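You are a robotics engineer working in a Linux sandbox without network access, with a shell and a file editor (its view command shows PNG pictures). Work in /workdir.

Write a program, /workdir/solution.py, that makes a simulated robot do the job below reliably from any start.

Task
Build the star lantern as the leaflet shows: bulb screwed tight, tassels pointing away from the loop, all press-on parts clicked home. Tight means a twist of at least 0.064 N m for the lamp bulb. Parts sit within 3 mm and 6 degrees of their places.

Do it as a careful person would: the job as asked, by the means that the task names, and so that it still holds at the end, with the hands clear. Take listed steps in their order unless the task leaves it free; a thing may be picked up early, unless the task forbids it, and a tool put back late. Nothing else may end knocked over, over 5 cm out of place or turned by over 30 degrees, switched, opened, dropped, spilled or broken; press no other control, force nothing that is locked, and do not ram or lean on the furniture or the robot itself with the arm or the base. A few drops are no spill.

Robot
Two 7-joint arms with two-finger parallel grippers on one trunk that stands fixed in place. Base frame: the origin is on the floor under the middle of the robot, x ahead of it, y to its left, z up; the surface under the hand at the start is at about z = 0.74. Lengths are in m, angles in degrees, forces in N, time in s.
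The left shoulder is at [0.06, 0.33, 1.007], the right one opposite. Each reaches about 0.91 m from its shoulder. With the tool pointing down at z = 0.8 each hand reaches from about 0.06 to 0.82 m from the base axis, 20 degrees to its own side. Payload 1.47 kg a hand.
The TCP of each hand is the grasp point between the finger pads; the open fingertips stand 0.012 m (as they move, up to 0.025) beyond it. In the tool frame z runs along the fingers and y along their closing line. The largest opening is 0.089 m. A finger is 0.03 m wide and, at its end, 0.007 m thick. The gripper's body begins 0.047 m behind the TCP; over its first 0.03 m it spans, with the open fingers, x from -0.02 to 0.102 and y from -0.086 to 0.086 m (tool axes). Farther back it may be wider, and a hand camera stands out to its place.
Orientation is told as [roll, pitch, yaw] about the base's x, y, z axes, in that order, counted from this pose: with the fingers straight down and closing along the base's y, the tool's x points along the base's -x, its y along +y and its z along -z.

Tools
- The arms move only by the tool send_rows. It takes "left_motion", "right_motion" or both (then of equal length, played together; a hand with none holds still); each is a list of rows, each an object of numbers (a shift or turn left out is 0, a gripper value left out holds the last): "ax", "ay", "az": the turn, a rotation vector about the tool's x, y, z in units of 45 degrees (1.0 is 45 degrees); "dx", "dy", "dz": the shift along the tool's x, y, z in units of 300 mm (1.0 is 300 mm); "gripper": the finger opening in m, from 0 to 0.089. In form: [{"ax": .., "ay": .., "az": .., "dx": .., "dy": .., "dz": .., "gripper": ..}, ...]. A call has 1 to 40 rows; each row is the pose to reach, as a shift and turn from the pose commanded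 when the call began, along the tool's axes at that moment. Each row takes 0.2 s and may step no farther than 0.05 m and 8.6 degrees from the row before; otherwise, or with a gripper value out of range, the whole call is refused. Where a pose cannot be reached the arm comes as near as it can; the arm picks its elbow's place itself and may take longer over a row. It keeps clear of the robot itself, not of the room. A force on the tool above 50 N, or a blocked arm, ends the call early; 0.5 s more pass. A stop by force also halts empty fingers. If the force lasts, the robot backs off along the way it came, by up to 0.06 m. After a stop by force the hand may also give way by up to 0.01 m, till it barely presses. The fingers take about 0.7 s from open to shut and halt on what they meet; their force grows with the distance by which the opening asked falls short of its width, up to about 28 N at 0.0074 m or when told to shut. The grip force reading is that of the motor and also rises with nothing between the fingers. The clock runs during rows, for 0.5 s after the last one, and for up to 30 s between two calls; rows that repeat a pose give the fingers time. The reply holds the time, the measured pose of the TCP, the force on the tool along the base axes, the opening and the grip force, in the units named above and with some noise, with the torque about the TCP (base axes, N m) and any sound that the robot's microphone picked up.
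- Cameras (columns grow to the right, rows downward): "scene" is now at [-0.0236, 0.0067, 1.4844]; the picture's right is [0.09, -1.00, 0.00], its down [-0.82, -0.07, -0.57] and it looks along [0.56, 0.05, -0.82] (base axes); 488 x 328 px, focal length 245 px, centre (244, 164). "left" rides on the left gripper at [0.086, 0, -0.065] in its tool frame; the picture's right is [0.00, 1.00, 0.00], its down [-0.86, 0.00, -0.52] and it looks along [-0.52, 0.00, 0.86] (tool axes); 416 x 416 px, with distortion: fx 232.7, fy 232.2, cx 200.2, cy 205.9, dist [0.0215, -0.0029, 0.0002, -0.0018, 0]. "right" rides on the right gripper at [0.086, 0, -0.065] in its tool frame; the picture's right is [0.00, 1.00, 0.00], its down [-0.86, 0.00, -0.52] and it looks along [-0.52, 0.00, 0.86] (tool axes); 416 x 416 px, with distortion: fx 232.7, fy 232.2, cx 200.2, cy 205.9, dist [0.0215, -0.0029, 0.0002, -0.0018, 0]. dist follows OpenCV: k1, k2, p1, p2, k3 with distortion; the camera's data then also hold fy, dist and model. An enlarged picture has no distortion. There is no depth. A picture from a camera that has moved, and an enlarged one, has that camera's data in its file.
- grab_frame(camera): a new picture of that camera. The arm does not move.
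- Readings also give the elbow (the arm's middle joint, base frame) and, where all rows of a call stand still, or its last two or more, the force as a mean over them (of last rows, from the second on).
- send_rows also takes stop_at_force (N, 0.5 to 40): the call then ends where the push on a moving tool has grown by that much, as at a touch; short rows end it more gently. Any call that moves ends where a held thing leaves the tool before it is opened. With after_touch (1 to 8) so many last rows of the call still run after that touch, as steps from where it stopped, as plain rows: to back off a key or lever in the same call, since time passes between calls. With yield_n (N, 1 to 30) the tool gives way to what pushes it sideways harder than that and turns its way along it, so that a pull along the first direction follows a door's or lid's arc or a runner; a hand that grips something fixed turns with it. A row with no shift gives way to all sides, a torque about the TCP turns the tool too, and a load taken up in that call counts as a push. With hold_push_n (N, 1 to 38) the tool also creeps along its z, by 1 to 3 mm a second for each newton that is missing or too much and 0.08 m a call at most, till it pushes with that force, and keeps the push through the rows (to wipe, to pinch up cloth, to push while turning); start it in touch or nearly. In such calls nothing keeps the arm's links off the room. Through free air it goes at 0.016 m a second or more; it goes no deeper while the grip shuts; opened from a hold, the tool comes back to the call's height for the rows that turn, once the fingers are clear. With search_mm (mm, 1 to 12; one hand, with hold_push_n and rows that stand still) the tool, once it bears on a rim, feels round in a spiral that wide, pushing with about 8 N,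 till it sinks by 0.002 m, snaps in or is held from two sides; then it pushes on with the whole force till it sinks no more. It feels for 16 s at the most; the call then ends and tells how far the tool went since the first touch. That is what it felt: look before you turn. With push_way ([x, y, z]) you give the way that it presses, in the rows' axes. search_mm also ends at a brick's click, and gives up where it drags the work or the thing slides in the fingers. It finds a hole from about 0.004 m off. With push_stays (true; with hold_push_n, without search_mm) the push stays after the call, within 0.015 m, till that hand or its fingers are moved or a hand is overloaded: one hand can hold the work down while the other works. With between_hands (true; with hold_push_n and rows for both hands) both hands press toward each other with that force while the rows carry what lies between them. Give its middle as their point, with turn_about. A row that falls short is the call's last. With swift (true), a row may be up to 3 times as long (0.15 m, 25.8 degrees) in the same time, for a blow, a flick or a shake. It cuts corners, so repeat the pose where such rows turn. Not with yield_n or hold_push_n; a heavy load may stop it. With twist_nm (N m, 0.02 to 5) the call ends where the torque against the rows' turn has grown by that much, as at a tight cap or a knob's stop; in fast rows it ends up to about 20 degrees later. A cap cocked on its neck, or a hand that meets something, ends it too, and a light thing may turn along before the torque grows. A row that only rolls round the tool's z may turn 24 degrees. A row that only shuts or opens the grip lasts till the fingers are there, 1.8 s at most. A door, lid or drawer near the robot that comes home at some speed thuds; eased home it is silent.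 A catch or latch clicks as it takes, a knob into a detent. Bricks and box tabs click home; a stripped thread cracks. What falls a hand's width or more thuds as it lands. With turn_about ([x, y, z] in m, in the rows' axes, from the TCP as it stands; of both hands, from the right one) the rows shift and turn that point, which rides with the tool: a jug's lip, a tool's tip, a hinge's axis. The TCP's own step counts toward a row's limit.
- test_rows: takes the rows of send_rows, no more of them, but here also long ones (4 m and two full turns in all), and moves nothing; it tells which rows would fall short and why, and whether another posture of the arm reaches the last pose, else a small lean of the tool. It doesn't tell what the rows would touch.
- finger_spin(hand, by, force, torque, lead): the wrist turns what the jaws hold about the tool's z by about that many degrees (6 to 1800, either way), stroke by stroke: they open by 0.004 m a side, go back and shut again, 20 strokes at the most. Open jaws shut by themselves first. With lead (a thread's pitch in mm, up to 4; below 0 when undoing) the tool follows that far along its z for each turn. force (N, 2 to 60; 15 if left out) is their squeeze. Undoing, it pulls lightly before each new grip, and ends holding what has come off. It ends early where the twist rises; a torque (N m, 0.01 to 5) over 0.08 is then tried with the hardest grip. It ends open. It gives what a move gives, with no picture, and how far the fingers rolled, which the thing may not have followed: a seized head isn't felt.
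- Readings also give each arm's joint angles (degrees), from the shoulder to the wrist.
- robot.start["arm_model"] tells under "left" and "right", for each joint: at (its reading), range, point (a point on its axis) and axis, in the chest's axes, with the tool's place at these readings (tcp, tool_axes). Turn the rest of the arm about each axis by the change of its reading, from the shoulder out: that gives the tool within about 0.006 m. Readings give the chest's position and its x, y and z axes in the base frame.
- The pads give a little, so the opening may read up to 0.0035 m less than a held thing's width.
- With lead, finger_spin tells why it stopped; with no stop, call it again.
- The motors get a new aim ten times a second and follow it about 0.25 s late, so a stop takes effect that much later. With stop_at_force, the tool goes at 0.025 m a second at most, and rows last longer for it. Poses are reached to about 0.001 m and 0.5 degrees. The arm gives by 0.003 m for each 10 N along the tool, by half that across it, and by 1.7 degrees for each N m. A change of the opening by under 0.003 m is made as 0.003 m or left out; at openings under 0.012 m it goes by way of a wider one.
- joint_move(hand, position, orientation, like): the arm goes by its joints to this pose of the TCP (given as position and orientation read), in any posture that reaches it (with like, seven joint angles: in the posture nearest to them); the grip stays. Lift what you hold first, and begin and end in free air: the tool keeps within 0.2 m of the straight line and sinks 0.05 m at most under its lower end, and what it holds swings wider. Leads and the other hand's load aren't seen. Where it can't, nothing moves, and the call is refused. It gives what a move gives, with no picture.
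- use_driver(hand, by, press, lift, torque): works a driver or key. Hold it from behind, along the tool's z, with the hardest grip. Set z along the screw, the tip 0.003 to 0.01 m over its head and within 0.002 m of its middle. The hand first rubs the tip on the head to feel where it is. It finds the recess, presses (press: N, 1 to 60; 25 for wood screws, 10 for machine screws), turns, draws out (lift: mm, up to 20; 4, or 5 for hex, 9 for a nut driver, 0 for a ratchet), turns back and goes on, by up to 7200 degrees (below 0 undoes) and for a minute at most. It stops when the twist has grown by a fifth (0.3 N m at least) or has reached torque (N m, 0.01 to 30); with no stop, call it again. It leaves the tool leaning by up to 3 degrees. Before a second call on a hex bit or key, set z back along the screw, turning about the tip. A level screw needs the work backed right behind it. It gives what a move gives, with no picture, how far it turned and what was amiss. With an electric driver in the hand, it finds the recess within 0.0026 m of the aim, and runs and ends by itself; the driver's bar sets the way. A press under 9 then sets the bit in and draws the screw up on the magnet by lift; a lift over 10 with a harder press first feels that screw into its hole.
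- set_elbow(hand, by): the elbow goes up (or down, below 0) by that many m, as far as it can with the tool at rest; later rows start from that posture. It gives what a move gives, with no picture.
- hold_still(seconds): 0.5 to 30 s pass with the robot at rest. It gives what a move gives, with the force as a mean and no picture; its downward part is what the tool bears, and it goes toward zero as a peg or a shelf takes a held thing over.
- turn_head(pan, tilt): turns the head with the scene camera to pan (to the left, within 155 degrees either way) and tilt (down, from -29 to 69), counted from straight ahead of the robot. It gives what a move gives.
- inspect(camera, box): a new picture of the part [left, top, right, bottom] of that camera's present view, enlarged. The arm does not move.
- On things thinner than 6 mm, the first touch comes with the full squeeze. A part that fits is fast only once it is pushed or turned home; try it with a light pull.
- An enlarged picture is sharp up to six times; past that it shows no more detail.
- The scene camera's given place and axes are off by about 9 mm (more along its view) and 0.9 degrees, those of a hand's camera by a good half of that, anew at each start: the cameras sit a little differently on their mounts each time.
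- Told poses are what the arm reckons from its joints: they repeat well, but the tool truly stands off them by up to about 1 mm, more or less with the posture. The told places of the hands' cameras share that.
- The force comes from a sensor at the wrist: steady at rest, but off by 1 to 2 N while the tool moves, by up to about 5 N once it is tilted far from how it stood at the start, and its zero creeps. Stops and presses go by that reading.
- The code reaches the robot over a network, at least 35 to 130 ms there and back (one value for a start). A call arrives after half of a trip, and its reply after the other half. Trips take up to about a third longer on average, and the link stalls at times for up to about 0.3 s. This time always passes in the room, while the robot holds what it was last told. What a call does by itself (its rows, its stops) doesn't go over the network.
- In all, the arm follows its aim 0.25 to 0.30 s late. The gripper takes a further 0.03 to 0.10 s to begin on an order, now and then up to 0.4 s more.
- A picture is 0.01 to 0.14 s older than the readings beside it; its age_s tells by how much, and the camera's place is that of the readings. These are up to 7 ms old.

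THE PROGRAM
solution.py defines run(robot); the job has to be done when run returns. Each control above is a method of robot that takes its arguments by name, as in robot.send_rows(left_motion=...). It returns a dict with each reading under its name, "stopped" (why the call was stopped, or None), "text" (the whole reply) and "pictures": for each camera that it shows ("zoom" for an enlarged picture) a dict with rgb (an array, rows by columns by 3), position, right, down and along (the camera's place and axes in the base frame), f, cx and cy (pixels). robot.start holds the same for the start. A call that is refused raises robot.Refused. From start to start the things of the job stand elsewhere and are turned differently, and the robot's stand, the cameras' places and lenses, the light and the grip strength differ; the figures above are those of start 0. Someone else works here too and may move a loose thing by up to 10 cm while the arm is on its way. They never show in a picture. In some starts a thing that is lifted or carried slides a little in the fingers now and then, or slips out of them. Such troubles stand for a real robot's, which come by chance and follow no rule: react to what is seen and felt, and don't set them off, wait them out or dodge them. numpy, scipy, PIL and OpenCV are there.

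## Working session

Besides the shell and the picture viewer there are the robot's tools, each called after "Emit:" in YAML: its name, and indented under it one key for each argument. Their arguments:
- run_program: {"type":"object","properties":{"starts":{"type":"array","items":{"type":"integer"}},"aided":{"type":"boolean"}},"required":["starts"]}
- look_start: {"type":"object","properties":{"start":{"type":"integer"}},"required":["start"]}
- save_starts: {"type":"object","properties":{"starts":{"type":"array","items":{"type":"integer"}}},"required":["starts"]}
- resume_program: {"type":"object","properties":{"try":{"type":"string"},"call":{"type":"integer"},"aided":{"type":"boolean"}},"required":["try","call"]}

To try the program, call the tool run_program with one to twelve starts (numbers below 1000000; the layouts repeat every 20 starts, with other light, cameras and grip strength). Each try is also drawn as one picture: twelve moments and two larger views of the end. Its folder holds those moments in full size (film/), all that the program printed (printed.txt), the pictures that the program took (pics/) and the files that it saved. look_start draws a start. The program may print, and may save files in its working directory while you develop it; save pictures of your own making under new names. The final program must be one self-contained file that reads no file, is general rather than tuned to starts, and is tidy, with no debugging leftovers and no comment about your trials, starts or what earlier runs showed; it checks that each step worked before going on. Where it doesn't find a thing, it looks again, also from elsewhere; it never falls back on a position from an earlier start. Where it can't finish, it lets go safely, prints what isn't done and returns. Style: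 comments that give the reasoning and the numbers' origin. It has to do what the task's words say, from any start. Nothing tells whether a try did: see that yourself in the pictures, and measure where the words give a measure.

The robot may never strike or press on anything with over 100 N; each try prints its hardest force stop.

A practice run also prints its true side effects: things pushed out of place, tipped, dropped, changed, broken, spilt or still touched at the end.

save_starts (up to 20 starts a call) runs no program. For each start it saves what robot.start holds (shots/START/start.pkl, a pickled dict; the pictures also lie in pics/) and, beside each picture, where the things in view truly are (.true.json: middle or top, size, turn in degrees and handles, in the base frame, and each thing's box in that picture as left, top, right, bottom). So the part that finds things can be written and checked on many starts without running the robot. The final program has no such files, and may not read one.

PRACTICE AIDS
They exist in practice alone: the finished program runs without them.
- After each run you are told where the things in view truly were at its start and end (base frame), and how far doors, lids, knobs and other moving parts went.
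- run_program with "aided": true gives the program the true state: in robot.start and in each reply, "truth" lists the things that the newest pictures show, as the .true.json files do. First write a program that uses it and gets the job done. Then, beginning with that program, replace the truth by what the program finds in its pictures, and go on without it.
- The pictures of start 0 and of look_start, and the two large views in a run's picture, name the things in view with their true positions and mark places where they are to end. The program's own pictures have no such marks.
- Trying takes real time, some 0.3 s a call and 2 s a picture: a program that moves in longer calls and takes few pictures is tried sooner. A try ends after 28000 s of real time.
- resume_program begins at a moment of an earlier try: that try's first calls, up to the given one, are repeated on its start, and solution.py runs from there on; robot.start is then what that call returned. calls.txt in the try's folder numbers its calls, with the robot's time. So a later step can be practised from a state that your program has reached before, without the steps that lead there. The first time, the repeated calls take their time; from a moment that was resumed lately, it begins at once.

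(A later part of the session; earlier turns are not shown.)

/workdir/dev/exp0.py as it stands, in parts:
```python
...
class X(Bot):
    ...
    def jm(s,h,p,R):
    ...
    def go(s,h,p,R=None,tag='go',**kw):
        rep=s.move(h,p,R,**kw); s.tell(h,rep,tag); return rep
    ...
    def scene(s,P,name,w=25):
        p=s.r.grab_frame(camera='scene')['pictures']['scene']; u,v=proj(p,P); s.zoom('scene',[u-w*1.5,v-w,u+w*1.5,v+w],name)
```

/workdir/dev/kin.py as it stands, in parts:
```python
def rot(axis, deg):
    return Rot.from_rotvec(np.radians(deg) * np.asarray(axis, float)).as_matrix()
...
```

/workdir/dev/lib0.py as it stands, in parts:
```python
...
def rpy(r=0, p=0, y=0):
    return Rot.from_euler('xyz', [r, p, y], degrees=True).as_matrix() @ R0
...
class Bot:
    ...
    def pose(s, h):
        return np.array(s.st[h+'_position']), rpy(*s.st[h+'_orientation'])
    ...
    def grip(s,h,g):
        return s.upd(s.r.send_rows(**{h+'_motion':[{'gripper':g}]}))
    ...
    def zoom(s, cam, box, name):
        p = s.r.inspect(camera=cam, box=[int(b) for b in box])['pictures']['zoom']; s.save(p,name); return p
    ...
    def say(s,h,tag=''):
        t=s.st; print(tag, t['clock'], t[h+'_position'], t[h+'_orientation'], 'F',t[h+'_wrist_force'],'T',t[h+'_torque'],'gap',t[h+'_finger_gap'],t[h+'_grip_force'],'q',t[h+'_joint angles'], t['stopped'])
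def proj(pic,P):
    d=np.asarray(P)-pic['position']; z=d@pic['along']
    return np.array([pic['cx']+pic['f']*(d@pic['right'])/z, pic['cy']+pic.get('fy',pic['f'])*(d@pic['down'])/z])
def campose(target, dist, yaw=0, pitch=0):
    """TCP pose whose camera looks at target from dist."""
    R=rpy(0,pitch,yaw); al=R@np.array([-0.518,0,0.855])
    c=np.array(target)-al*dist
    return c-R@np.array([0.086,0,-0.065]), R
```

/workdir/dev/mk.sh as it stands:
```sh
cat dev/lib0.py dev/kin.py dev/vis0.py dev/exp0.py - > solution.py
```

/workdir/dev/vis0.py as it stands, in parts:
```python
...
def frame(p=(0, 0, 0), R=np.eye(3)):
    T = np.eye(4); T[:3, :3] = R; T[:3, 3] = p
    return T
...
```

View /workdir/start0/pics/000_scene.png

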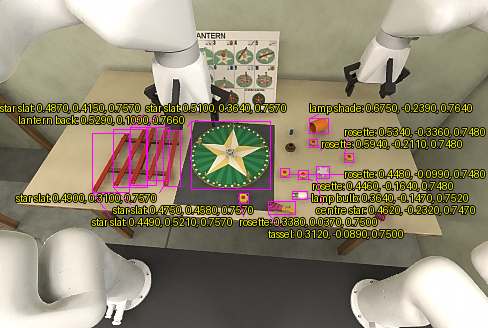

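```bash
cd /workdir; cat solution.py | tail -40; ls runs/018_start0 runs/018_start0/pics; tail -8 runs/018_start0/calls.txt; cat shots/0/pics/*scene*.true.json | python -c "
import json,sys
d=json.load(sys.stdin)
for t in (d if isinstance(d,list) else d.get('things',d)): print(t)
"; cat dev/ba.py
```

```text
        m=pickle.load(open('/workdir/shots/0/start.pkl','rb'))['arm_model']
        s.C={h:Chain(m[h],np.array([0,0,1.007])) for h in ('left','right')}
        if 'left_position' not in s.st: s.upd(robot.hold_still(seconds=0.5))
    def jm(s,h,p,R):
        c=s.C[h]; best=None
        for sw in (0,20,-20,40,-40,60,-60):
            q=c.natural(np.array(p),R,sw)
            if q is None: continue
            m=np.minimum(q-c.range[:,0],c.range[:,1]-q).min()
            sc=min(m,25)-abs(sw)*0.1
            if best is None or sc>best[0]: best=(sc,q)
        rep=s.upd(s.r.joint_move(hand=h,position=[float(x) for x in p],orientation=[float(x) for x in to_rpy(R)],like=[float(x) for x in best[1]]))
        s.say(h,'jm'); return rep
    def go(s,h,p,R=None,tag='go',**kw):
        rep=s.move(h,p,R,**kw); s.tell(h,rep,tag); return rep
    def tell(s,h,rep,tag):
        t=s.st; print(tag,t['clock'],t[h+'_position'],t[h+'_orientation'],'F',t[h+'_wrist_force'],'T',t[h+'_torque'],'gap',t[h+'_finger_gap'],t[h+"_grip_force"],str(rep["stopped"])[:90])
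        for l in rep['text'].split('\n'):
            if not l.startswith(("stopped in","clock",'left_','right_','chest','head','left joints','right joints')): print('    >',l)
    def send(s,h,rows,tag='',**kw):
        rep=s.upd(s.r.send_rows(**{h+'_motion':rows},**kw)); s.tell(h,rep,tag); return rep
    def truth(s,*names):
        r=s.r.grab_frame(camera='scene')
        for t in r.get('truth',[]):
            if any(n in t['name'] for n in names): print('   truth',t['name'],t['centre'],t['yaw'],t['tilt'],t['foot_top_z'])
    def hand(s,h,name):
        s.zoom(h,[120,150,280,310],name)
    def scene(s,P,name,w=25):
        p=s.r.grab_frame(camera='scene')['pictures']['scene']; u,v=proj(p,P); s.zoom('scene',[u-w*1.5,v-w,u+w*1.5,v+w],name)
def run(robot):
    b=X(robot); h='right'
    b.send(h,[{'gripper':0.066}],'open'); b.truth('shade','back')
    p,R=b.pose(h); b.go(h,p+UP*0.10-R[:,2]*0.02,R)
    s=np.array([0.521,0.099,0.75]); R=rpy(0,0,275)
    b.go(h,s+UP*0.11,R,grip=0.016); b.go(h,s+UP*0.085,R);
    b.go(h,s+UP*0.07,R,'touch',step=0.002,stop_at_force=3); b.truth('shade','back')
    for F in (8,15,25,36):
        rep=b.send(h,[{}]*6,f'push {F}',hold_push_n=F); b.truth('shade','back')
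        if 'click' in rep['text']: print(rep['text'],[k for k in rep]); break
    b.go(h,s+UP*0.12,R); b.truth('shade','back'); b.scene(s+UP*0.03,'e',20)
runs/018_start0:
calls.txt
e.pkl
e.png
film
film.png
pics
printed.txt
solution.py

runs/018_start0/pics:
127_scene.json
127_scene.png
132_scene.json
132_scene.png
134_scene.json
134_scene.png
136_scene.json
136_scene.png
138_scene.json
138_scene.png
140_scene.json
140_scene.png
142_scene.json
142_scene.png
143_scene.json
143_scene.png
144_zoom.json
144_zoom.png
110 210.2 s send_rows
111 210.3 s grab_frame
112 212.7 s send_rows
113 212.8 s grab_frame
114 214.1 s send_rows
115 214.2 s grab_frame
116 214.2 s grab_frame
117 214.3 s inspect
{'name': 'lantern back', 'centre': [0.529, 0.1, 0.766], 'size': [0.292, 0.314, 0.048], 'yaw': -90.0, 'tilt': 0, 'foot_top_z': [0.742, 0.789], 'box': [191, 121, 270, 189]}
{'name': 'star slat', 'centre': [0.49, 0.31, 0.757], 'size': [0.258, 0.016, 0.006], 'yaw': 4.0, 'tilt': 0, 'foot_top_z': [0.754, 0.76], 'box': [163, 130, 180, 186]}
{'name': 'star slat', 'centre': [0.51, 0.364, 0.757], 'size': [0.258, 0.016, 0.006], 'yaw': -1.0, 'tilt': 0, 'foot_top_z': [0.754, 0.76], 'box': [146, 127, 169, 180]}
{'name': 'star slat', 'centre': [0.487, 0.415, 0.757], 'size': [0.258, 0.016, 0.006], 'yaw': 0.0, 'tilt': 0, 'foot_top_z': [0.754, 0.76], 'box': [130, 127, 156, 185]}
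{'name': 'star slat', 'centre': [0.475, 0.458, 0.757], 'size': [0.258, 0.016, 0.006], 'yaw': -5.0, 'tilt': 0, 'foot_top_z': [0.754, 0.76], 'box': [113, 129, 147, 187]}
{'name': 'star slat', 'centre': [0.449, 0.521, 0.757], 'size': [0.258, 0.016, 0.006], 'yaw': -5.0, 'tilt': 0, 'foot_top_z': [0.754, 0.76], 'box': [92, 133, 129, 192]}
{'name': 'spacer bead', 'centre': [0.642, -0.13, 0.749], 'size': [0.014, 0.013, 0.018], 'yaw': -30.0, 'tilt': 0, 'foot_top_z': [0.74, 0.758]}
{'name': 'rosette', 'centre': [0.338, 0.037, 0.75], 'size': [0.03, 0.03, 0.016], 'yaw': -17.0, 'tilt': 0, 'foot_top_z': [0.742, 0.758], 'box': [239, 193, 248, 203]}
{'name': 'rosette', 'centre': [0.448, -0.099, 0.748], 'size': [0.03, 0.03, 0.016], 'yaw': -77.0, 'tilt': 0, 'foot_top_z': [0.74, 0.756], 'box': [280, 168, 289, 177]}
{'name': 'rosette', 'centre': [0.594, -0.211, 0.748], 'size': [0.03, 0.03, 0.016], 'yaw': -70.0, 'tilt': 0, 'foot_top_z': [0.74, 0.756], 'box': [309, 139, 317, 147]}
{'name': 'rosette', 'centre': [0.446, -0.164, 0.748], 'size': [0.03, 0.03, 0.016], 'yaw': 123.0, 'tilt': 0, 'foot_top_z': [0.74, 0.756], 'box': [298, 170, 308, 179]}
{'name': 'rosette', 'centre': [0.534, -0.336, 0.748], 'size': [0.03, 0.03, 0.016], 'yaw': 105.0, 'tilt': 0, 'foot_top_z': [0.74, 0.756], 'box': [344, 153, 353, 162]}
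{'name': 'lamp bulb', 'centre': [0.364, -0.147, 0.752], 'size': [0.025, 0.025, 0.046], 'yaw': 95.0, 'tilt': 90, 'foot_top_z': [0.74, 0.765], 'box': [292, 191, 307, 199]}
{'name': 'lamp shade', 'centre': [0.675, -0.239, 0.764], 'size': [0.048, 0.048, 0.063], 'yaw': -62.0, 'tilt': 90, 'foot_top_z': [0.74, 0.788], 'box': [309, 118, 328, 133]}
{'name': 'centre star', 'centre': [0.462, -0.232, 0.747], 'size': [0.046, 0.043, 0.014], 'yaw': 11.0, 'tilt': 0, 'foot_top_z': [0.74, 0.754], 'box': [316, 166, 329, 178]}
{'name': 'tassel', 'centre': [0.312, -0.089, 0.75], 'size': [0.028, 0.082, 0.019], 'yaw': 170.0, 'tilt': 3, 'foot_top_z': [0.738, 0.762], 'box': [268, 201, 295, 214]}
exec(open('dev/lib0.py').read())
import cv2
from scipy.optimize import least_squares
np.set_printoptions(precision=4,suppress=True,linewidth=150)
data=pickle.load(open('runs/009_start0/data.pkl','rb'))
def axes(p): return Rot.from_matrix(np.c_[p['right'],p['down'],p['along']]).as_matrix()
def project(p,pos,A,P,off=0.5,fs=1):
    d=(P-pos)@A
    return np.stack([p['cx']-off+fs*p['f']*d[...,0]/d[...,2],p['cy']-off+fs*p['f']*d[...,1]/d[...,2]],-1)
def sample(im,uv):
    return cv2.remap(im,uv[...,0].astype(np.float32),uv[...,1].astype(np.float32),cv2.INTER_LINEAR,borderMode=cv2.BORDER_CONSTANT)
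c=np.array([0.518,0.1,0.75])
def dots(p,pos,A,R=0.136,rng=0.009,step=0.0004,rd=0.004):
    im=p['rgb'].astype(np.float32)
    nt=int(0.0064/step); g=np.arange(-nt,nt+1)*step; rr=np.hypot(*np.meshgrid(g,g))
    tm=np.clip((rd-rr)/0.001+0.5,0,1).astype(np.float32); mask=(rr<=0.0064).astype(np.float32)
    n=nt+int(rng/step); g=np.arange(-n,n+1)*step; X,Y=np.meshgrid(g,g); out=[]
    for k in range(40):
        a=np.radians(9*k); P0=c+[R*np.cos(a),R*np.sin(a),0]
        uv=project(p,pos,A,P0+np.stack([X,Y,0*X],-1))
        pa=sample(im,uv)[...,0].copy()
        if pa.max()==0: continue
        s=np.nan_to_num(cv2.matchTemplate(pa,tm,cv2.TM_CCOEFF_NORMED,mask=mask),posinf=0,neginf=0)
        j,i=np.unravel_index(s.argmax(),s.shape)
        if s[j,i]<0.9 or not(0<i<len(s)-1 and 0<j<len(s)-1): continue
        dx=0.5*(s[j,i-1]-s[j,i+1])/(s[j,i-1]-2*s[j,i]+s[j,i+1]); dy=0.5*(s[j-1,i]-s[j+1,i])/(s[j-1,i]-2*s[j,i]+s[j+1,i])
        P=P0+[(i+dx-(n-nt))*step,(j+dy-(n-nt))*step,0]
        out.append((k,*project(p,pos,A,P),s[j,i]))
    return np.array(out).reshape(-1,4)
obs=[]
for d in data:
    if d['tag']=='full': continue
    p=d['pic']; o=dots(p,p['position'],axes(p))
    if len(o): obs.append((d,o))
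print([(d['tag'],len(o)) for d,o in obs])
def cam(d,x):
    p=d['pic']; A=axes(p); e=x[0:6] if d['h']=='right' else x[6:12]
    return p['position']+A@e[:3], A@Rot.from_rotvec(e[3:]).as_matrix()
def model(k,x):
    a=np.radians(9*k)+x[15]; return c+x[12:15]+np.c_[x[16]*np.cos(a),x[16]*np.sin(a),0*a]
def res(x,each=False):
    r=[(project(d['pic'],*cam(d,x),model(o[:,0],x))-o[:,1:3])/d['pic']['f']*250 for d,o in obs]
    return r if each else np.concatenate(r).ravel()
x=np.zeros(17); x[16]=0.136
x=least_squares(res,x,loss='soft_l1',f_scale=0.3,x_scale=0.01).x
print('right',x[:3]*1e3,np.degrees(x[3:6]),'left',x[6:9]*1e3,np.degrees(x[9:12]),'lant',x[12:15]*1e3,np.degrees(x[15]),x[16])
for (d,o),r in zip(obs,res(x,True)):
    s=''
    if len(o)>15:
        p=d['pic']; pos,A=cam(d,x)
        f=lambda e:(project(p,pos+e[:3],Rot.from_rotvec(e[3:]).as_matrix()@A,model(o[:,0],x))-o[:,1:3]).ravel()
        q=least_squares(f,np.zeros(6),x_scale=0.01,loss='soft_l1',f_scale=0.2); s=f'pnp rms {q.fun.std():.3f} {q.x[:3]*1e3} {np.degrees(q.x[3:])}'
    print(d['h'],d['tag'],len(o),r.mean(0),r.std(0),s)
pickle.dump(x,open('dev/x.pkl','wb'))
```

```bash
cd /workdir; ls runs/003_start0 runs/002_start0 runs/005_start0 runs/006_start0 runs/007_start3| head -120; cat dev/mont.py; python dev/mont.py pics/m.png 3 1.3 shots/{0,1,2,3,4,5,6,7,8,9}/pics/*scene.png
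```

```text
runs/002_start0:
pics

runs/003_start0:
calls.txt
film
film.png
pics
printed.txt
solution.py

runs/005_start0:
L0.pkl
L0.png
S0.pkl
S0.png
calls.txt
film
film.png
leaf00.pkl
leaf00.png
leaf01.pkl
leaf01.png
leaf02.pkl
leaf02.png
leaf10.pkl
leaf10.png
leaf11.pkl
leaf11.png
leaf12.pkl
leaf12.png
leaf20.pkl
leaf20.png
leaf21.pkl
leaf21.png
leaf22.pkl
leaf22.png
pics
printed.txt
solution.py

runs/006_start0:
bead.pkl
bead.png
bead_full.pkl
bead_full.png
bulb.pkl
bulb.png
bulb_full.pkl
bulb_full.png
calls.txt
cup.pkl
cup.png
cup_full.pkl
cup_full.png
film
film.png
g00.pkl
g00.png
g16.pkl
g16.png
g30.pkl
g30.png
g48.pkl
g48.png
g60.pkl
g60.png
pegs.pkl
pegs.png
pegs_full.pkl
pegs_full.png
pics
printed.txt
ros.pkl
ros.png
ros_full.pkl
ros_full.png
shade.pkl
shade.png
shade_full.pkl
shade_full.png
slatend.pkl
slatend.png
slatend_full.pkl
slatend_full.png
slats.pkl
slats.png
sock.pkl
sock.png
sock_full.pkl
sock_full.png
solution.py
star.pkl
star.png
star_full.pkl
star_full.png
tassel.pkl
tassel.png
tassel_full.pkl
tassel_full.png
top.pkl
top.png

runs/007_start3:
S0.pkl
S0.png
calls.txt
film
film.png
lant.pkl
lant.png
leaf.pkl
leaf.png
pics
printed.txt
solution.py
import sys
from PIL import Image
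# usage: mont.py out cols scale files...
out=sys.argv[1]; cols=int(sys.argv[2]); sc=float(sys.argv[3]); fs=sys.argv[4:]
ims=[]
for f in fs:
    rot=0
    if '@' in f: f,rot=f.split('@'); rot=int(rot)
    im=Image.open(f).convert('RGB')
    if rot: im=im.rotate(rot,expand=True)
    ims.append(im.resize((int(im.width*sc),int(im.height*sc)),Image.LANCZOS))
w=max(i.width for i in ims); h=max(i.height for i in ims)
rows=(len(ims)+cols-1)//cols
M=Image.new('RGB',(w*cols,h*rows))
for k,i in enumerate(ims): M.paste(i,((k%cols)*w,(k//cols)*h))
M.save(out)
```

View /workdir/pics/m.png

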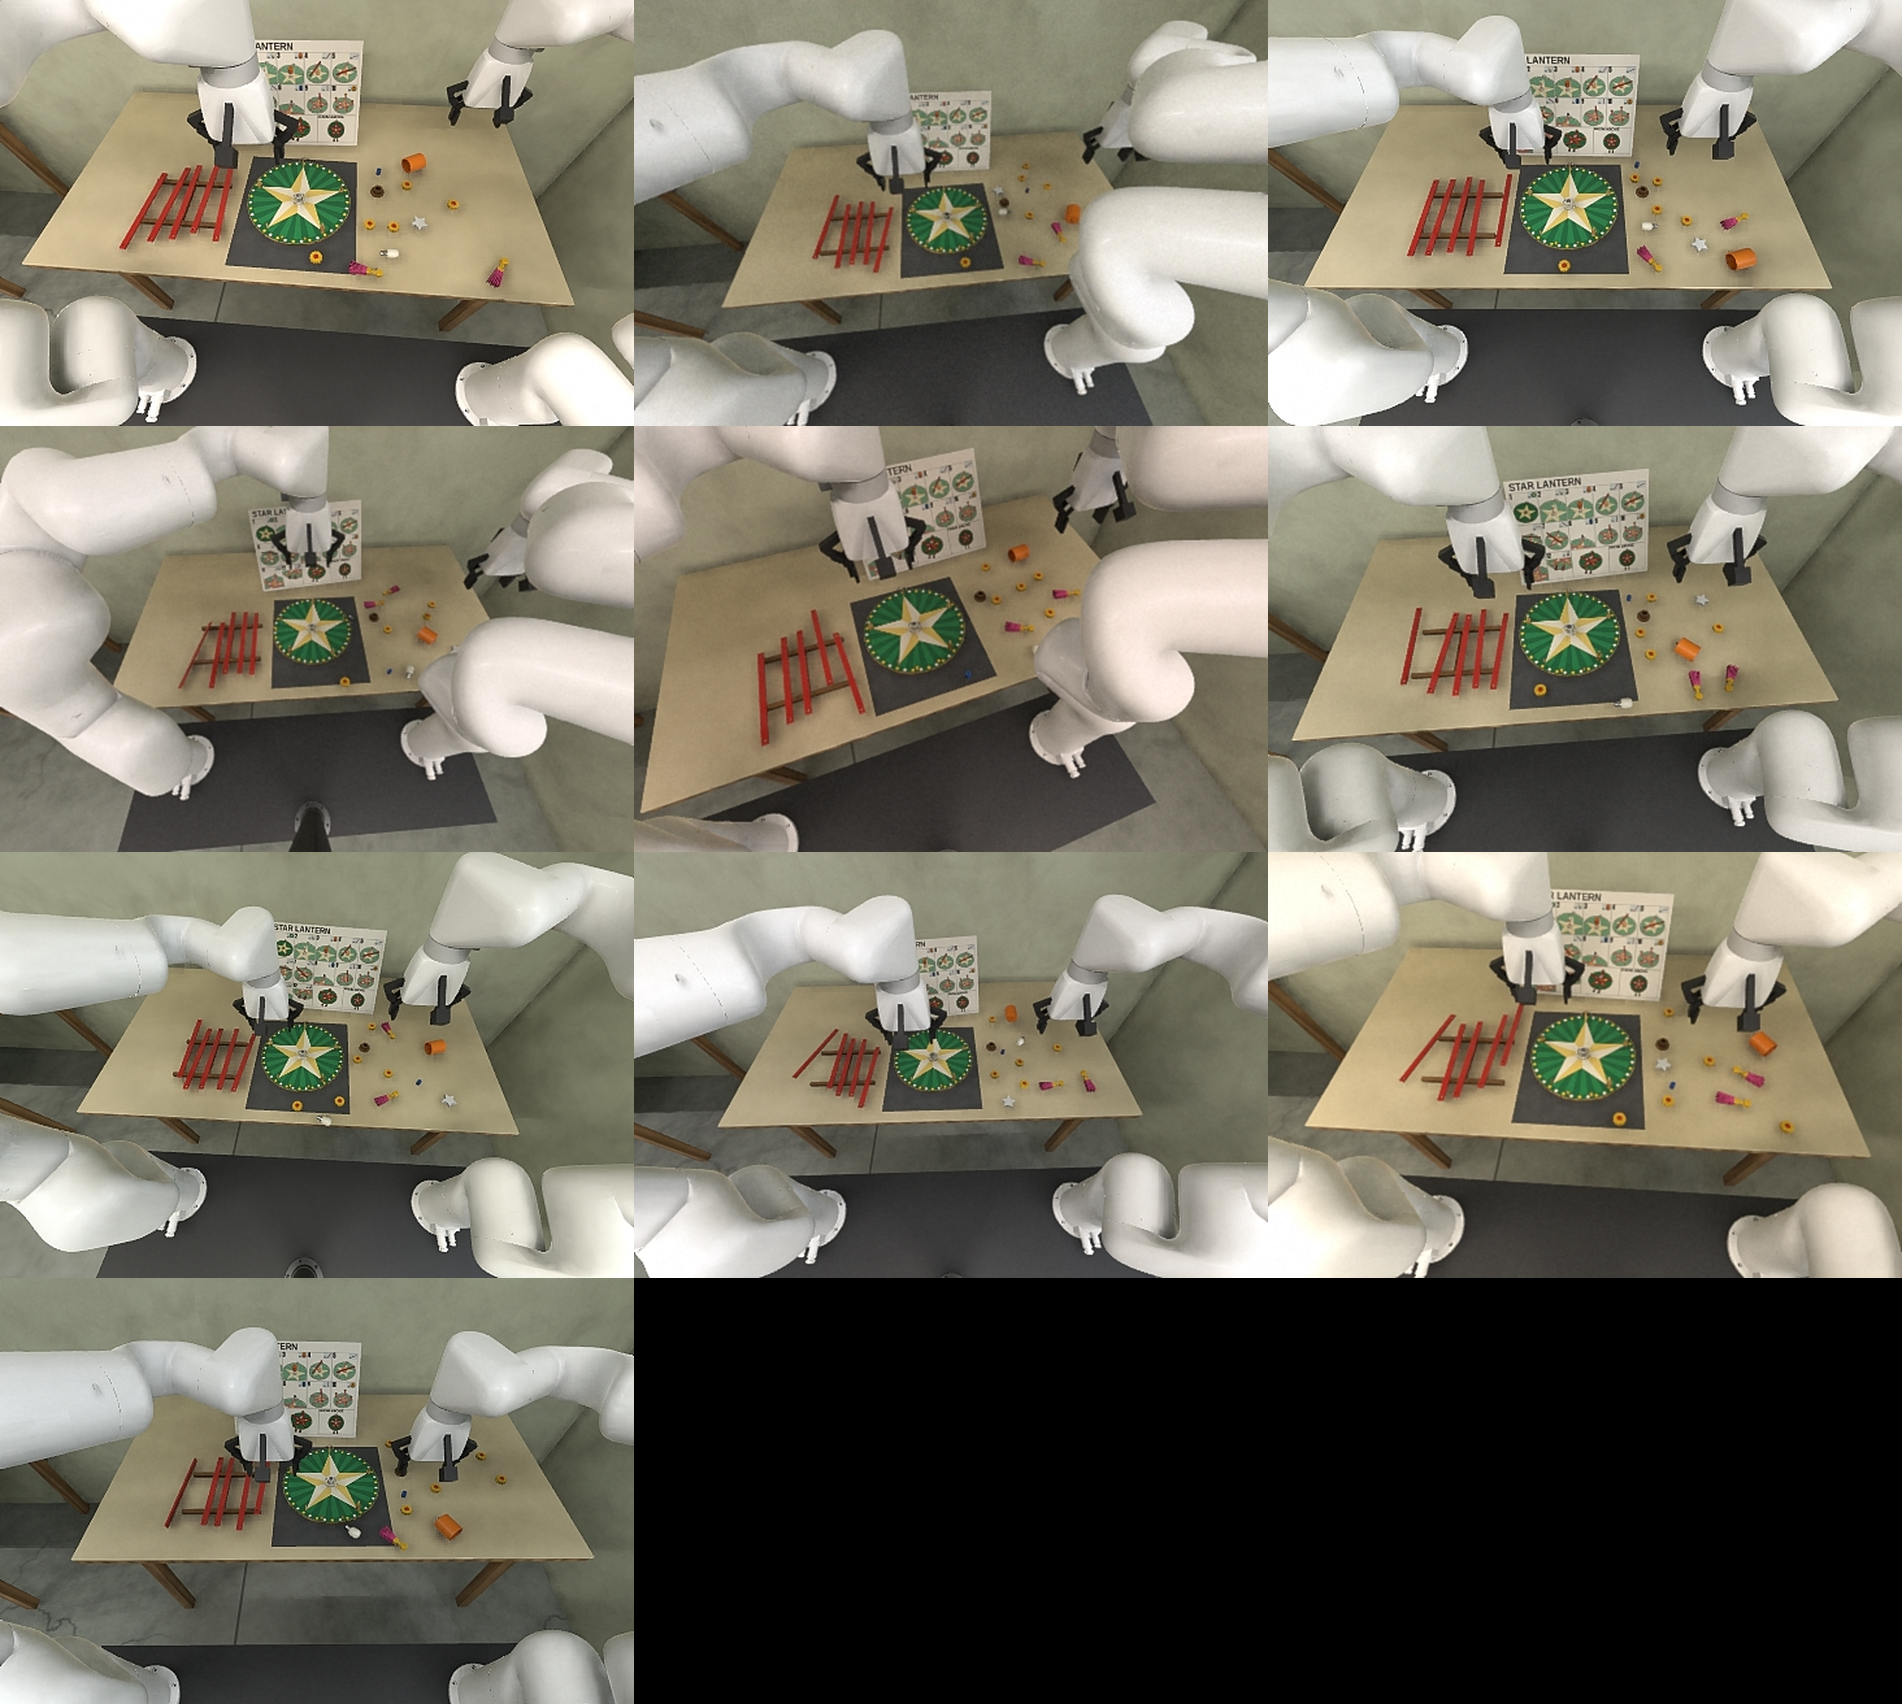

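```bash
cd /workdir; python dev/mont.py pics/m.png 3 0.8 runs/005_start0/leaf{00,01,02,10,11,12,20,21,22}.png; python dev/mont.py pics/m2.png 3 0.9 runs/006_start0/{pegs,top,tassel,slatend,ros,star}.png
```

```text
(no output)
```

View /workdir/pics/m.png

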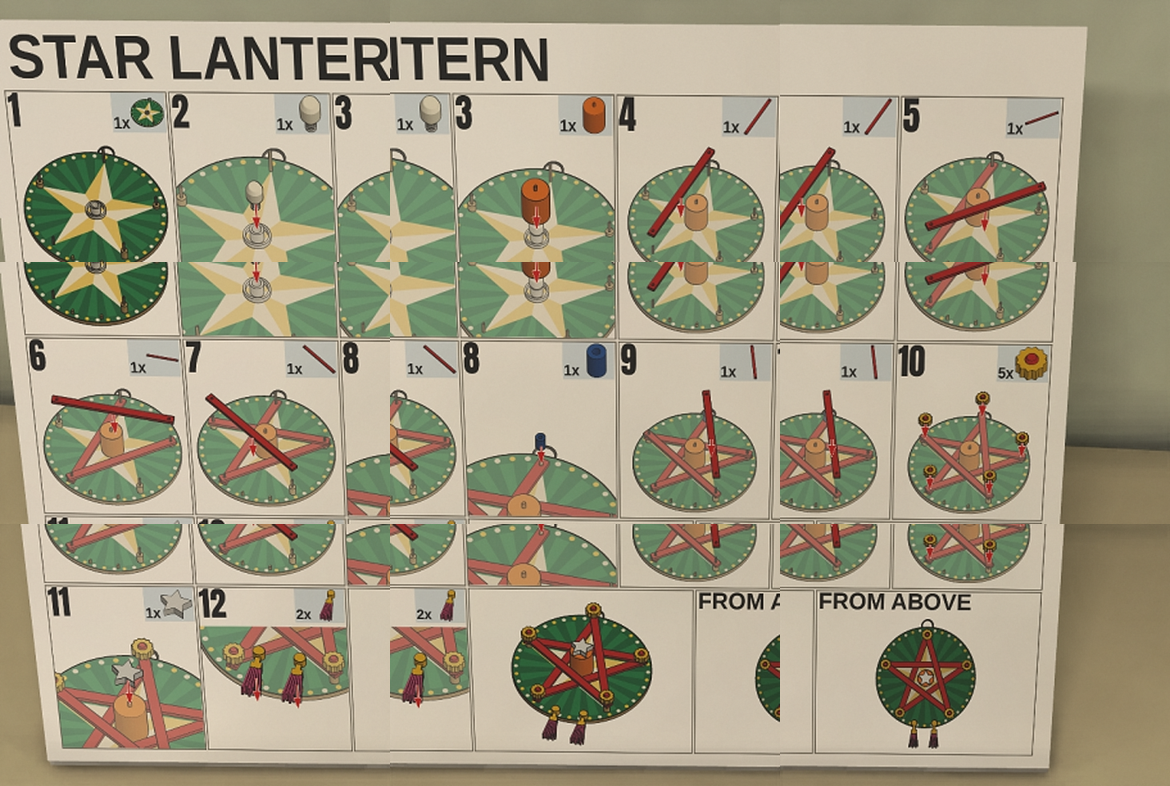

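View /workdir/pics/m2.png

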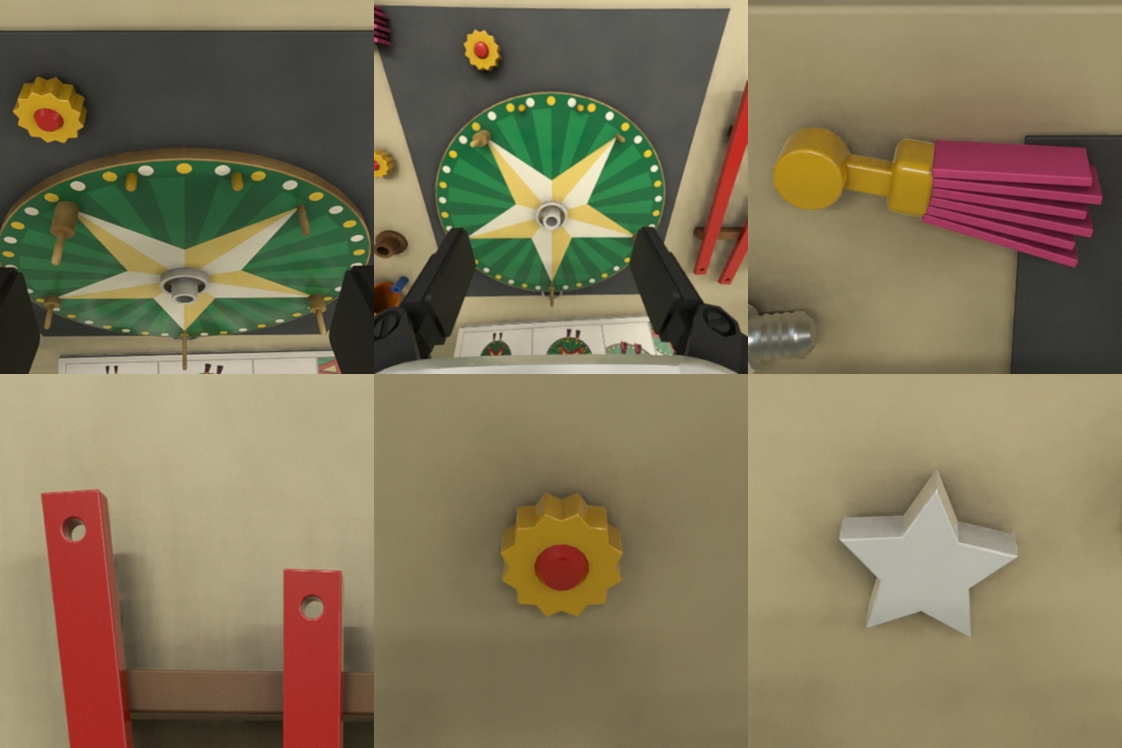

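```bash
cd /workdir; cat dev/starts.py; python - <<'EOF'
import json,glob,numpy as np
for s in range(10):
    seen={}
    for f in glob.glob(f'shots/{s}/pics/*.true.json'):
        d=json.load(open(f))
        for t in (d if isinstance(d,list) else d.get('things',d)):
            seen[(t['name'],tuple(t['centre']))]=t
    L=[t for t in seen.values() if t['name']=='lantern back'][0]
    print(s,L['centre'],L['yaw'],L['foot_top_z'],'| slats',[(t['centre'],t['yaw'],t['tilt']) for t in seen.values() if t['name']=='star slat' and (t['tilt']>0 or t['centre'][2]!=0.757)], set(t['name'] for t in seen.values())-{'lantern back','star slat','rosette','tassel','centre star','lamp shade','lamp bulb','spacer bead'})
EOF
dev/mk.sh <<'EOF'
def run(robot):
    b=X(robot); h='right'
    b.jm('left',(0.30,0.5,1.05),rpy(0,0,90))
    # leaflet close-ups
    P=np.array([0.838,0.152,0.873])
    p,R=campose((0.815,0.05,0.80),0.25,yaw=20,pitch=-25); p=np.array([0.60,0.02,0.90]); 
    b.jm(h,p,rpy(0,-30,10)); b.frame(h,'lf')
    pic=b.frame(h,'lf')
    for k,Q in enumerate([(0.815,0.06,0.79),(0.815,0.14,0.79),(0.84,0.03,0.86),(0.815,0.25,0.79)]):
        u,v=proj(pic,Q); b.zoom(h,[max(0,u-45),max(0,v-45),min(416,u+45),min(416,v+45)],f'lf{k}')
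    for k,(yaw,t) in enumerate([(90,(0.391,0.1,0.75)),(180,(0.391,0.1,0.75)),(270,(0.391,0.1,0.75))]):
        p,R=campose(t,0.2,yaw=yaw); b.jm(h,p,R); b.zoom(h,[70,70,330,330],f'peg{k}')
    Q=np.array([0.40,-0.12,1.08])
    b.jm(h,Q,rpy(0,-40,165))
    for g in (0.089,0.025):
        b.grip(h,g); b.say(h); b.scene(Q+[0.03,0,0.03],f'gy{int(g*1000)}',45); pickle.dump((b.pose(h),b.st[h+'_finger_gap']),open(f'gy{int(g*1000)}_pose.pkl','wb'))
    p,R=b.pose(h); b.go(h,p,R@rot(Z,90))
    b.scene(Q+[0.06,0,0.06],'gx',75); pickle.dump((b.pose(h),b.st[h+'_finger_gap']),open(f'gx_pose.pkl','wb'))
EOF
```

```text
import pickle, json, sys
from PIL import Image
ims=[]
for s in range(10):
    d=pickle.load(open(f'shots/{s}/start.pkl','rb'))
    Image.fromarray(d['pictures']['scene']['rgb']).save(f'pics/s{s}.png')
    print(s,d['left_position'],d['right_position'],d['head pan, tilt'],d['chest position'], d['pictures']['scene']['position'], d['pictures']['scene']['f'],d['pictures']['left']['f'],d['pictures']['left']['cx'],d['pictures']['left']['cy'])
    th={}
    for c in ('scene','left','right'):
        for t in json.load(open(f'shots/{s}/pics/000_{c}.true.json'))['things']:
            th[(t['name'],tuple(t['centre']))]=t
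    print('   ','; '.join(f"{t['name'].split()[-1]} {t['centre'][0]:.2f},{t['centre'][1]:.2f},{t['centre'][2]:.3f} y{t['yaw']:.0f} t{t['tilt']}" for t in th.values()))
0 [0.529, 0.1, 0.766] -90.0 [0.742, 0.789] | slats [] set()
1 [0.529, -0.05, 0.766] -90.0 [0.742, 0.789] | slats [([0.525, 0.374, 0.755], -9.0, 5)] set()
2 [0.479, 0.05, 0.766] -90.0 [0.742, 0.789] | slats [([0.46, 0.244, 0.743], 1.0, 0)] set()
3 [0.479, -0.043, 0.766] -167.0 [0.742, 0.789] | slats [([0.396, 0.375, 0.755], -15.0, 41)] set()
4 [0.482, -0.099, 0.766] -90.0 [0.742, 0.789] | slats [] set()
5 [0.49, 0.001, 0.766] -89.0 [0.742, 0.789] | slats [([0.432, 0.198, 0.752], -3.0, 4), ([0.471, 0.454, 0.743], 3.0, 0)] set()
6 [0.529, 0.05, 0.766] -90.0 [0.742, 0.789] | slats [([0.481, 0.25, 0.752], -4.0, 4)] set()
7 [0.579, 0.05, 0.766] -90.0 [0.742, 0.789] | slats [([0.614, 0.5, 0.743], -22.0, 0)] set()
8 [0.529, 0.05, 0.766] -90.0 [0.742, 0.789] | slats [([0.585, 0.261, 0.755], -1.0, 5), ([0.529, 0.498, 0.743], -16.0, 0)] set()
9 [0.629, -0.05, 0.766] -90.0 [0.742, 0.789] | slats [([0.591, 0.397, 0.748], -5.0, 90)] set()
bash: dev/mk.sh: Permission denied
```

Emit:
run_program:
  starts: [0]
  aided: true

```text
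start 0: the program ran to its end; ended at 17 s after 20 calls; force stops 0; side effects: none; picture: runs/019_start0/film.png
truly, at the start (base frame, m): lantern back middle [0.529, 0.1, 0.766], turned -90.0 degrees; star slat middle [0.49, 0.31, 0.757], turned 4.0 degrees; star slat middle [0.51, 0.364, 0.757], turned -1.0 degrees; star slat middle [0.487, 0.415, 0.757], turned 0.0 degrees; star slat middle [0.475, 0.458, 0.757], turned -5.0 degrees; star slat middle [0.449, 0.521, 0.757], turned -5.0 degrees; spacer bead middle [0.642, -0.13, 0.749], turned -30.0 degrees; rosette middle [0.338, 0.037, 0.75], turned -17.0 degrees; rosette middle [0.448, -0.099, 0.748], turned -77.0 degrees; rosette middle [0.594, -0.211, 0.748], turned -70.0 degrees; rosette middle [0.446, -0.164, 0.748], turned 123.0 degrees; rosette middle [0.534, -0.336, 0.748], turned 105.0 degrees; lamp bulb middle [0.364, -0.147, 0.752], turned 95.0 degrees; lamp shade middle [0.675, -0.239, 0.764], turned -62.0 degrees; centre star middle [0.462, -0.232, 0.747], turned 11.0 degrees; tassel middle [0.312, -0.089, 0.75], turned 170.0 degrees
truly, at the end (base frame, m): lantern back middle [0.529, 0.1, 0.766], turned -90.0 degrees; star slat middle [0.49, 0.31, 0.757], turned 4.0 degrees; star slat middle [0.51, 0.364, 0.757], turned -1.0 degrees; star slat middle [0.487, 0.415, 0.757], turned 0.0 degrees; star slat middle [0.475, 0.458, 0.757], turned -5.0 degrees; star slat middle [0.449, 0.521, 0.757], turned -5.0 degrees; spacer bead middle [0.642, -0.13, 0.749], turned -30.0 degrees; rosette middle [0.338, 0.037, 0.75], turned -17.0 degrees; rosette middle [0.448, -0.099, 0.748], turned -77.0 degrees; rosette middle [0.594, -0.211, 0.748], turned -70.0 degrees; rosette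 middle [0.446, -0.164, 0.748], turned 123.0 degrees; lamp bulb middle [0.364, -0.147, 0.752], turned 95.0 degrees; lamp shade middle [0.675, -0.239, 0.764], turned -62.0 degrees; centre star middle [0.462, -0.232, 0.747], turned 11.0 degrees; tassel middle [0.312, -0.089, 0.75], turned 170.0 degrees; tassel middle [0.335, -0.416, 0.749], turned -123.0 degrees
truth lamp shade [0.675, -0.239, 0.764] -62.0 90 [0.74, 0.788]
go 2.2 [0.58, -0.3038, 1.1292] [0.1, 0.0, -0.1] F [-0.3, 0.1, -0.1] T [-0.02, -0.04, -0.01] gap 0.0659 0.0 None
go 5.2 [0.5235, 0.0843, 0.8689] [0.1, 0.1, -81.8] F [0.3, -0.3, -0.2] T [0.04, 0.01, -0.01] gap 0.0155 0.2 None
    > right hand out of reach, approached as far as the arm can: row 11 (row 11: joint 1 at its end (1 is at the shoulder); short by 0.018 m and 3.0 degrees)
go 6.0 [0.5234, 0.0843, 0.8657] [0.1, 0.1, -82.2] F [0.0, -0.1, 0.0] T [0.03, -0.01, 0.0] gap 0.0155 0.1 None
    > right hand out of reach, approached as far as the arm can: row 1 (row 1: joint 1 at its end (1 is at the shoulder); short by 0.034 m and 3.0 degrees)
touch 9.0 [0.525, 0.0867, 0.8534] [0.1, 0.0, -83.7] F [-0.2, 0.0, 0.0] T [0.0, -0.03, 0.0] gap 0.0155 0.1 None
    > right hand out of reach, approached as far as the arm can: row 4 (row 4: joint 1 at its end (1 is at the shoulder); short by 0.003 m and 0.0 degrees)
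   truth lantern back [0.529, 0.1, 0.766] -90.0 0 [0.742, 0.789]
   truth lamp shade [0.675, -0.239, 0.764] -62.0 90 [0.74, 0.788]
push 8 10.8 [0.5252, 0.0865, 0.8337] [0.1, 0.0, -83.7] F [-0.1, 0.1, 0.1] T [-0.01, -0.02, 0.0] gap 0.0155 0.0 None
   truth lantern back [0.529, 0.1, 0.766] -90.0 0 [0.742, 0.789]
   truth lamp shade [0.675, -0.239, 0.764] -62.0 90 [0.74, 0.788]
push 15 12.7 [0.5246, 0.0863, 0.7974] [0.0, 0.0, -83.7] F [0.2, 0.0, 0.2] T [0.0, 0.02, 0.0] gap 0.0155 0.0 None
   truth lantern back [0.529, 0.1, 0.766] -90.0 0 [0.742, 0.789]
   truth lamp shade [0.675, -0.239, 0.764] -62.0 90 [0.74, 0.788]
push 25 14.5 [0.526, 0.0866, 0.7921] [-0.1, 0.4, -83.6] F [-4.4, -10.2, 24.6] T [-0.08, 0.37, 0.13] gap 0.0164 2.1 None
   truth lantern back [0.529, 0.1, 0.766] -90.0 0 [0.742, 0.789]
   truth lamp shade [0.675, -0.239, 0.764] -62.0 90 [0.74, 0.788]
push 36 16.4 [0.5264, 0.0866, 0.792] [-0.2, 0.7, -83.5] F [-6.3, -14.8, 37.0] T [-0.17, 0.58, 0.21] gap 0.0172 3.6 None
   truth lantern back [0.529, 0.1, 0.766] -90.0 0 [0.742, 0.789]
   truth lamp shade [0.675, -0.239, 0.764] -62.0 90 [0.74, 0.788]
go 17.2 [0.5228, 0.0904, 0.7927] [0.1, 0.1, -83.9] F [-0.1, 0.0, 0.0] T [0.01, -0.01, 0.0] gap 0.0155 0.0 None
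    > right hand out of reach, approached as far as the arm can: row 1 (row 1: joint 1 at its end (1 is at the shoulder); short by 0.015 m and 0.0 degrees)
   truth lantern back [0.529, 0.1, 0.766] -90.0 0 [0.742, 0.789]
   truth lamp shade [0.675, -0.239, 0.764] -62.0 90 [0.74, 0.788]
```

```bash
cd /workdir; bash dev/mk.sh <<'EOF'
def run(robot):
    b=X(robot); h='right'
    b.jm('left',(0.30,0.5,1.05),rpy(0,0,90))
    p=np.array([0.60,0.02,0.90]); 
    b.jm(h,p,rpy(0,-30,10))
    pic=b.frame(h,'lf')
    for k,Q in enumerate([(0.815,0.06,0.79),(0.815,0.14,0.79),(0.84,0.03,0.86),(0.815,0.25,0.79)]):
        u,v=np.clip(proj(pic,Q),46,370); b.zoom(h,[u-45,v-45,u+45,v+45],f'lf{k}')
    for k,(yaw,t) in enumerate([(90,(0.391,0.1,0.75)),(180,(0.391,0.1,0.75)),(270,(0.391,0.1,0.75))]):
        p,R=campose(t,0.2,yaw=yaw); b.jm(h,p,R); b.zoom(h,[70,70,330,330],f'peg{k}')
    Q=np.array([0.40,-0.12,1.08])
    b.jm(h,Q,rpy(0,-40,165))
    for g in (0.089,0.025):
        b.grip(h,g); b.say(h); b.scene(Q+[0.03,0,0.03],f'gy{int(g*1000)}',45); pickle.dump((b.pose(h),b.st[h+'_finger_gap']),open(f'gy{int(g*1000)}_pose.pkl','wb'))
    p,R=b.pose(h); b.go(h,p,R@rot(Z,90))
    b.scene(Q+[0.06,0,0.06],'gx',75); pickle.dump((b.pose(h),b.st[h+'_finger_gap']),open(f'gx_pose.pkl','wb'))
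EOF
tail -3 solution.py
```

```text
        b.grip(h,g); b.say(h); b.scene(Q+[0.03,0,0.03],f'gy{int(g*1000)}',45); pickle.dump((b.pose(h),b.st[h+'_finger_gap']),open(f'gy{int(g*1000)}_pose.pkl','wb'))
    p,R=b.pose(h); b.go(h,p,R@rot(Z,90))
    b.scene(Q+[0.06,0,0.06],'gx',75); pickle.dump((b.pose(h),b.st[h+'_finger_gap']),open(f'gx_pose.pkl','wb'))
```

Emit:
run_program:
  starts: [0]
  aided: true

```text
start 0: the program ran to its end; ended at 27 s after 23 calls; force stops 0; side effects: none; picture: runs/020_start0/film.png
truly, at the start (base frame, m): lantern back middle [0.529, 0.1, 0.766], turned -90.0 degrees; star slat middle [0.49, 0.31, 0.757], turned 4.0 degrees; star slat middle [0.51, 0.364, 0.757], turned -1.0 degrees; star slat middle [0.487, 0.415, 0.757], turned 0.0 degrees; star slat middle [0.475, 0.458, 0.757], turned -5.0 degrees; star slat middle [0.449, 0.521, 0.757], turned -5.0 degrees; spacer bead middle [0.642, -0.13, 0.749], turned -30.0 degrees; rosette middle [0.338, 0.037, 0.75], turned -17.0 degrees; rosette middle [0.448, -0.099, 0.748], turned -77.0 degrees; rosette middle [0.594, -0.211, 0.748], turned -70.0 degrees; rosette middle [0.446, -0.164, 0.748], turned 123.0 degrees; rosette middle [0.534, -0.336, 0.748], turned 105.0 degrees; lamp bulb middle [0.364, -0.147, 0.752], turned 95.0 degrees; lamp shade middle [0.675, -0.239, 0.764], turned -62.0 degrees; centre star middle [0.462, -0.232, 0.747], turned 11.0 degrees; tassel middle [0.312, -0.089, 0.75], turned 170.0 degrees
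truly, at the end (base frame, m): lantern back middle [0.529, 0.1, 0.766], turned -90.0 degrees; star slat middle [0.49, 0.31, 0.757], turned 4.0 degrees; star slat middle [0.51, 0.364, 0.757], turned -1.0 degrees; star slat middle [0.487, 0.415, 0.757], turned 0.0 degrees; star slat middle [0.475, 0.458, 0.757], turned -5.0 degrees; star slat middle [0.449, 0.521, 0.757], turned -5.0 degrees; spacer bead middle [0.642, -0.13, 0.749], turned -30.0 degrees; rosette middle [0.338, 0.037, 0.75], turned -17.0 degrees; rosette middle [0.448, -0.099, 0.748], turned -77.0 degrees; rosette middle [0.594, -0.211, 0.748], turned -70.0 degrees; rosette middle [0.446, -0.164, 0.748], turned 123.0 degrees; rosette middle [0.534, -0.336, 0.748], turned 105.0 degrees; lamp bulb middle [0.364, -0.147, 0.752], turned 95.0 degrees; lamp shade middle [0.675, -0.239, 0.764], turned -62.0 degrees; centre star middle [0.462, -0.232, 0.747], turned 11.0 degrees; tassel middle [0.312, -0.089, 0.75], turned 170.0 degrees
jm 2.6 [0.2994, 0.5005, 1.0503] [0.0, 0.1, 90.2] F [0.0, -0.1, 0.1] T [0.02, -0.01, -0.01] gap 0.0888 0.0 q [-33.2, -36.5, -1.7, 135.4, -1.0, 81.2, -124.2] None
jm 6.0 [0.5998, 0.0196, 0.901] [0.2, -30.1, 10.1] F [-1.3, -0.3, -0.1] T [0.02, -0.19, 0.0] gap 0.0888 0.1 q [35.9, 22.2, -1.8, 109.4, -29.2, 23.2, -131.3] None
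jm 13.5 [0.3914, 0.0828, 0.856] [0.0, -0.1, 90.1] F [-0.1, -0.2, 0.0] T [0.04, -0.01, 0.0] gap 0.0888 0.1 q [52.8, 18.6, -1.7, 112.3, 0.8, 49.1, 140.6] None
jm 16.2 [0.4084, 0.1001, 0.8563] [0.1, -0.1, 179.9] F [0.0, -0.1, -0.1] T [0.03, 0.0, 0.0] gap 0.0888 0.0 q [50.8, 22.9, 0.2, 105.8, -0.1, 51.5, 51.2] None
jm 18.8 [0.3908, 0.118, 0.856] [0.1, -0.1, -89.9] F [0.0, -0.3, -0.3] T [0.05, 0.0, 0.0] gap 0.0888 0.1 q [51.4, 23.4, 2.5, 105.1, -1.4, 51.6, -35.5] None
jm 21.1 [0.3999, -0.1202, 1.0802] [0.0, -39.8, 165.0] F [1.3, 0.7, -0.2] T [-0.04, 0.17, 0.14] gap 0.0888 0.0 q [19.1, 10.8, -1.7, 88.0, 22.5, 114.6, 35.7] None
 21.9 [0.3999, -0.1201, 1.0802] [0.1, -39.9, 165.1] F [1.7, 0.6, -0.7] T [0.01, 0.25, 0.12] gap 0.0888 0.0 q [19.1, 10.9, -1.6, 87.8, 22.4, 114.8, 35.6] None
 23.2 [0.3999, -0.1201, 1.0802] [0.1, -39.9, 165.1] F [1.4, 0.6, -0.7] T [-0.01, 0.22, 0.12] gap 0.0248 0.1 q [19.1, 10.9, -1.6, 87.8, 22.4, 114.8, 35.6] None
go 26.6 [0.4004, -0.1199, 1.0803] [39.9, 0.1, 74.8] F [1.7, 0.8, -0.6] T [-0.03, 0.23, 0.14] gap 0.0248 0.1 None
```

```bash
cd /workdir; python dev/mont.py pics/m.png 4 1 runs/020_start0/{lf,lf0,lf1,lf2}.png@180 runs/020_start0/{peg0,peg1,peg2}.png;  python dev/mont.py pics/m2.png 3 1.3 runs/020_start0/{gy89,gy25,gx}.png
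```

```text
(no output)
```

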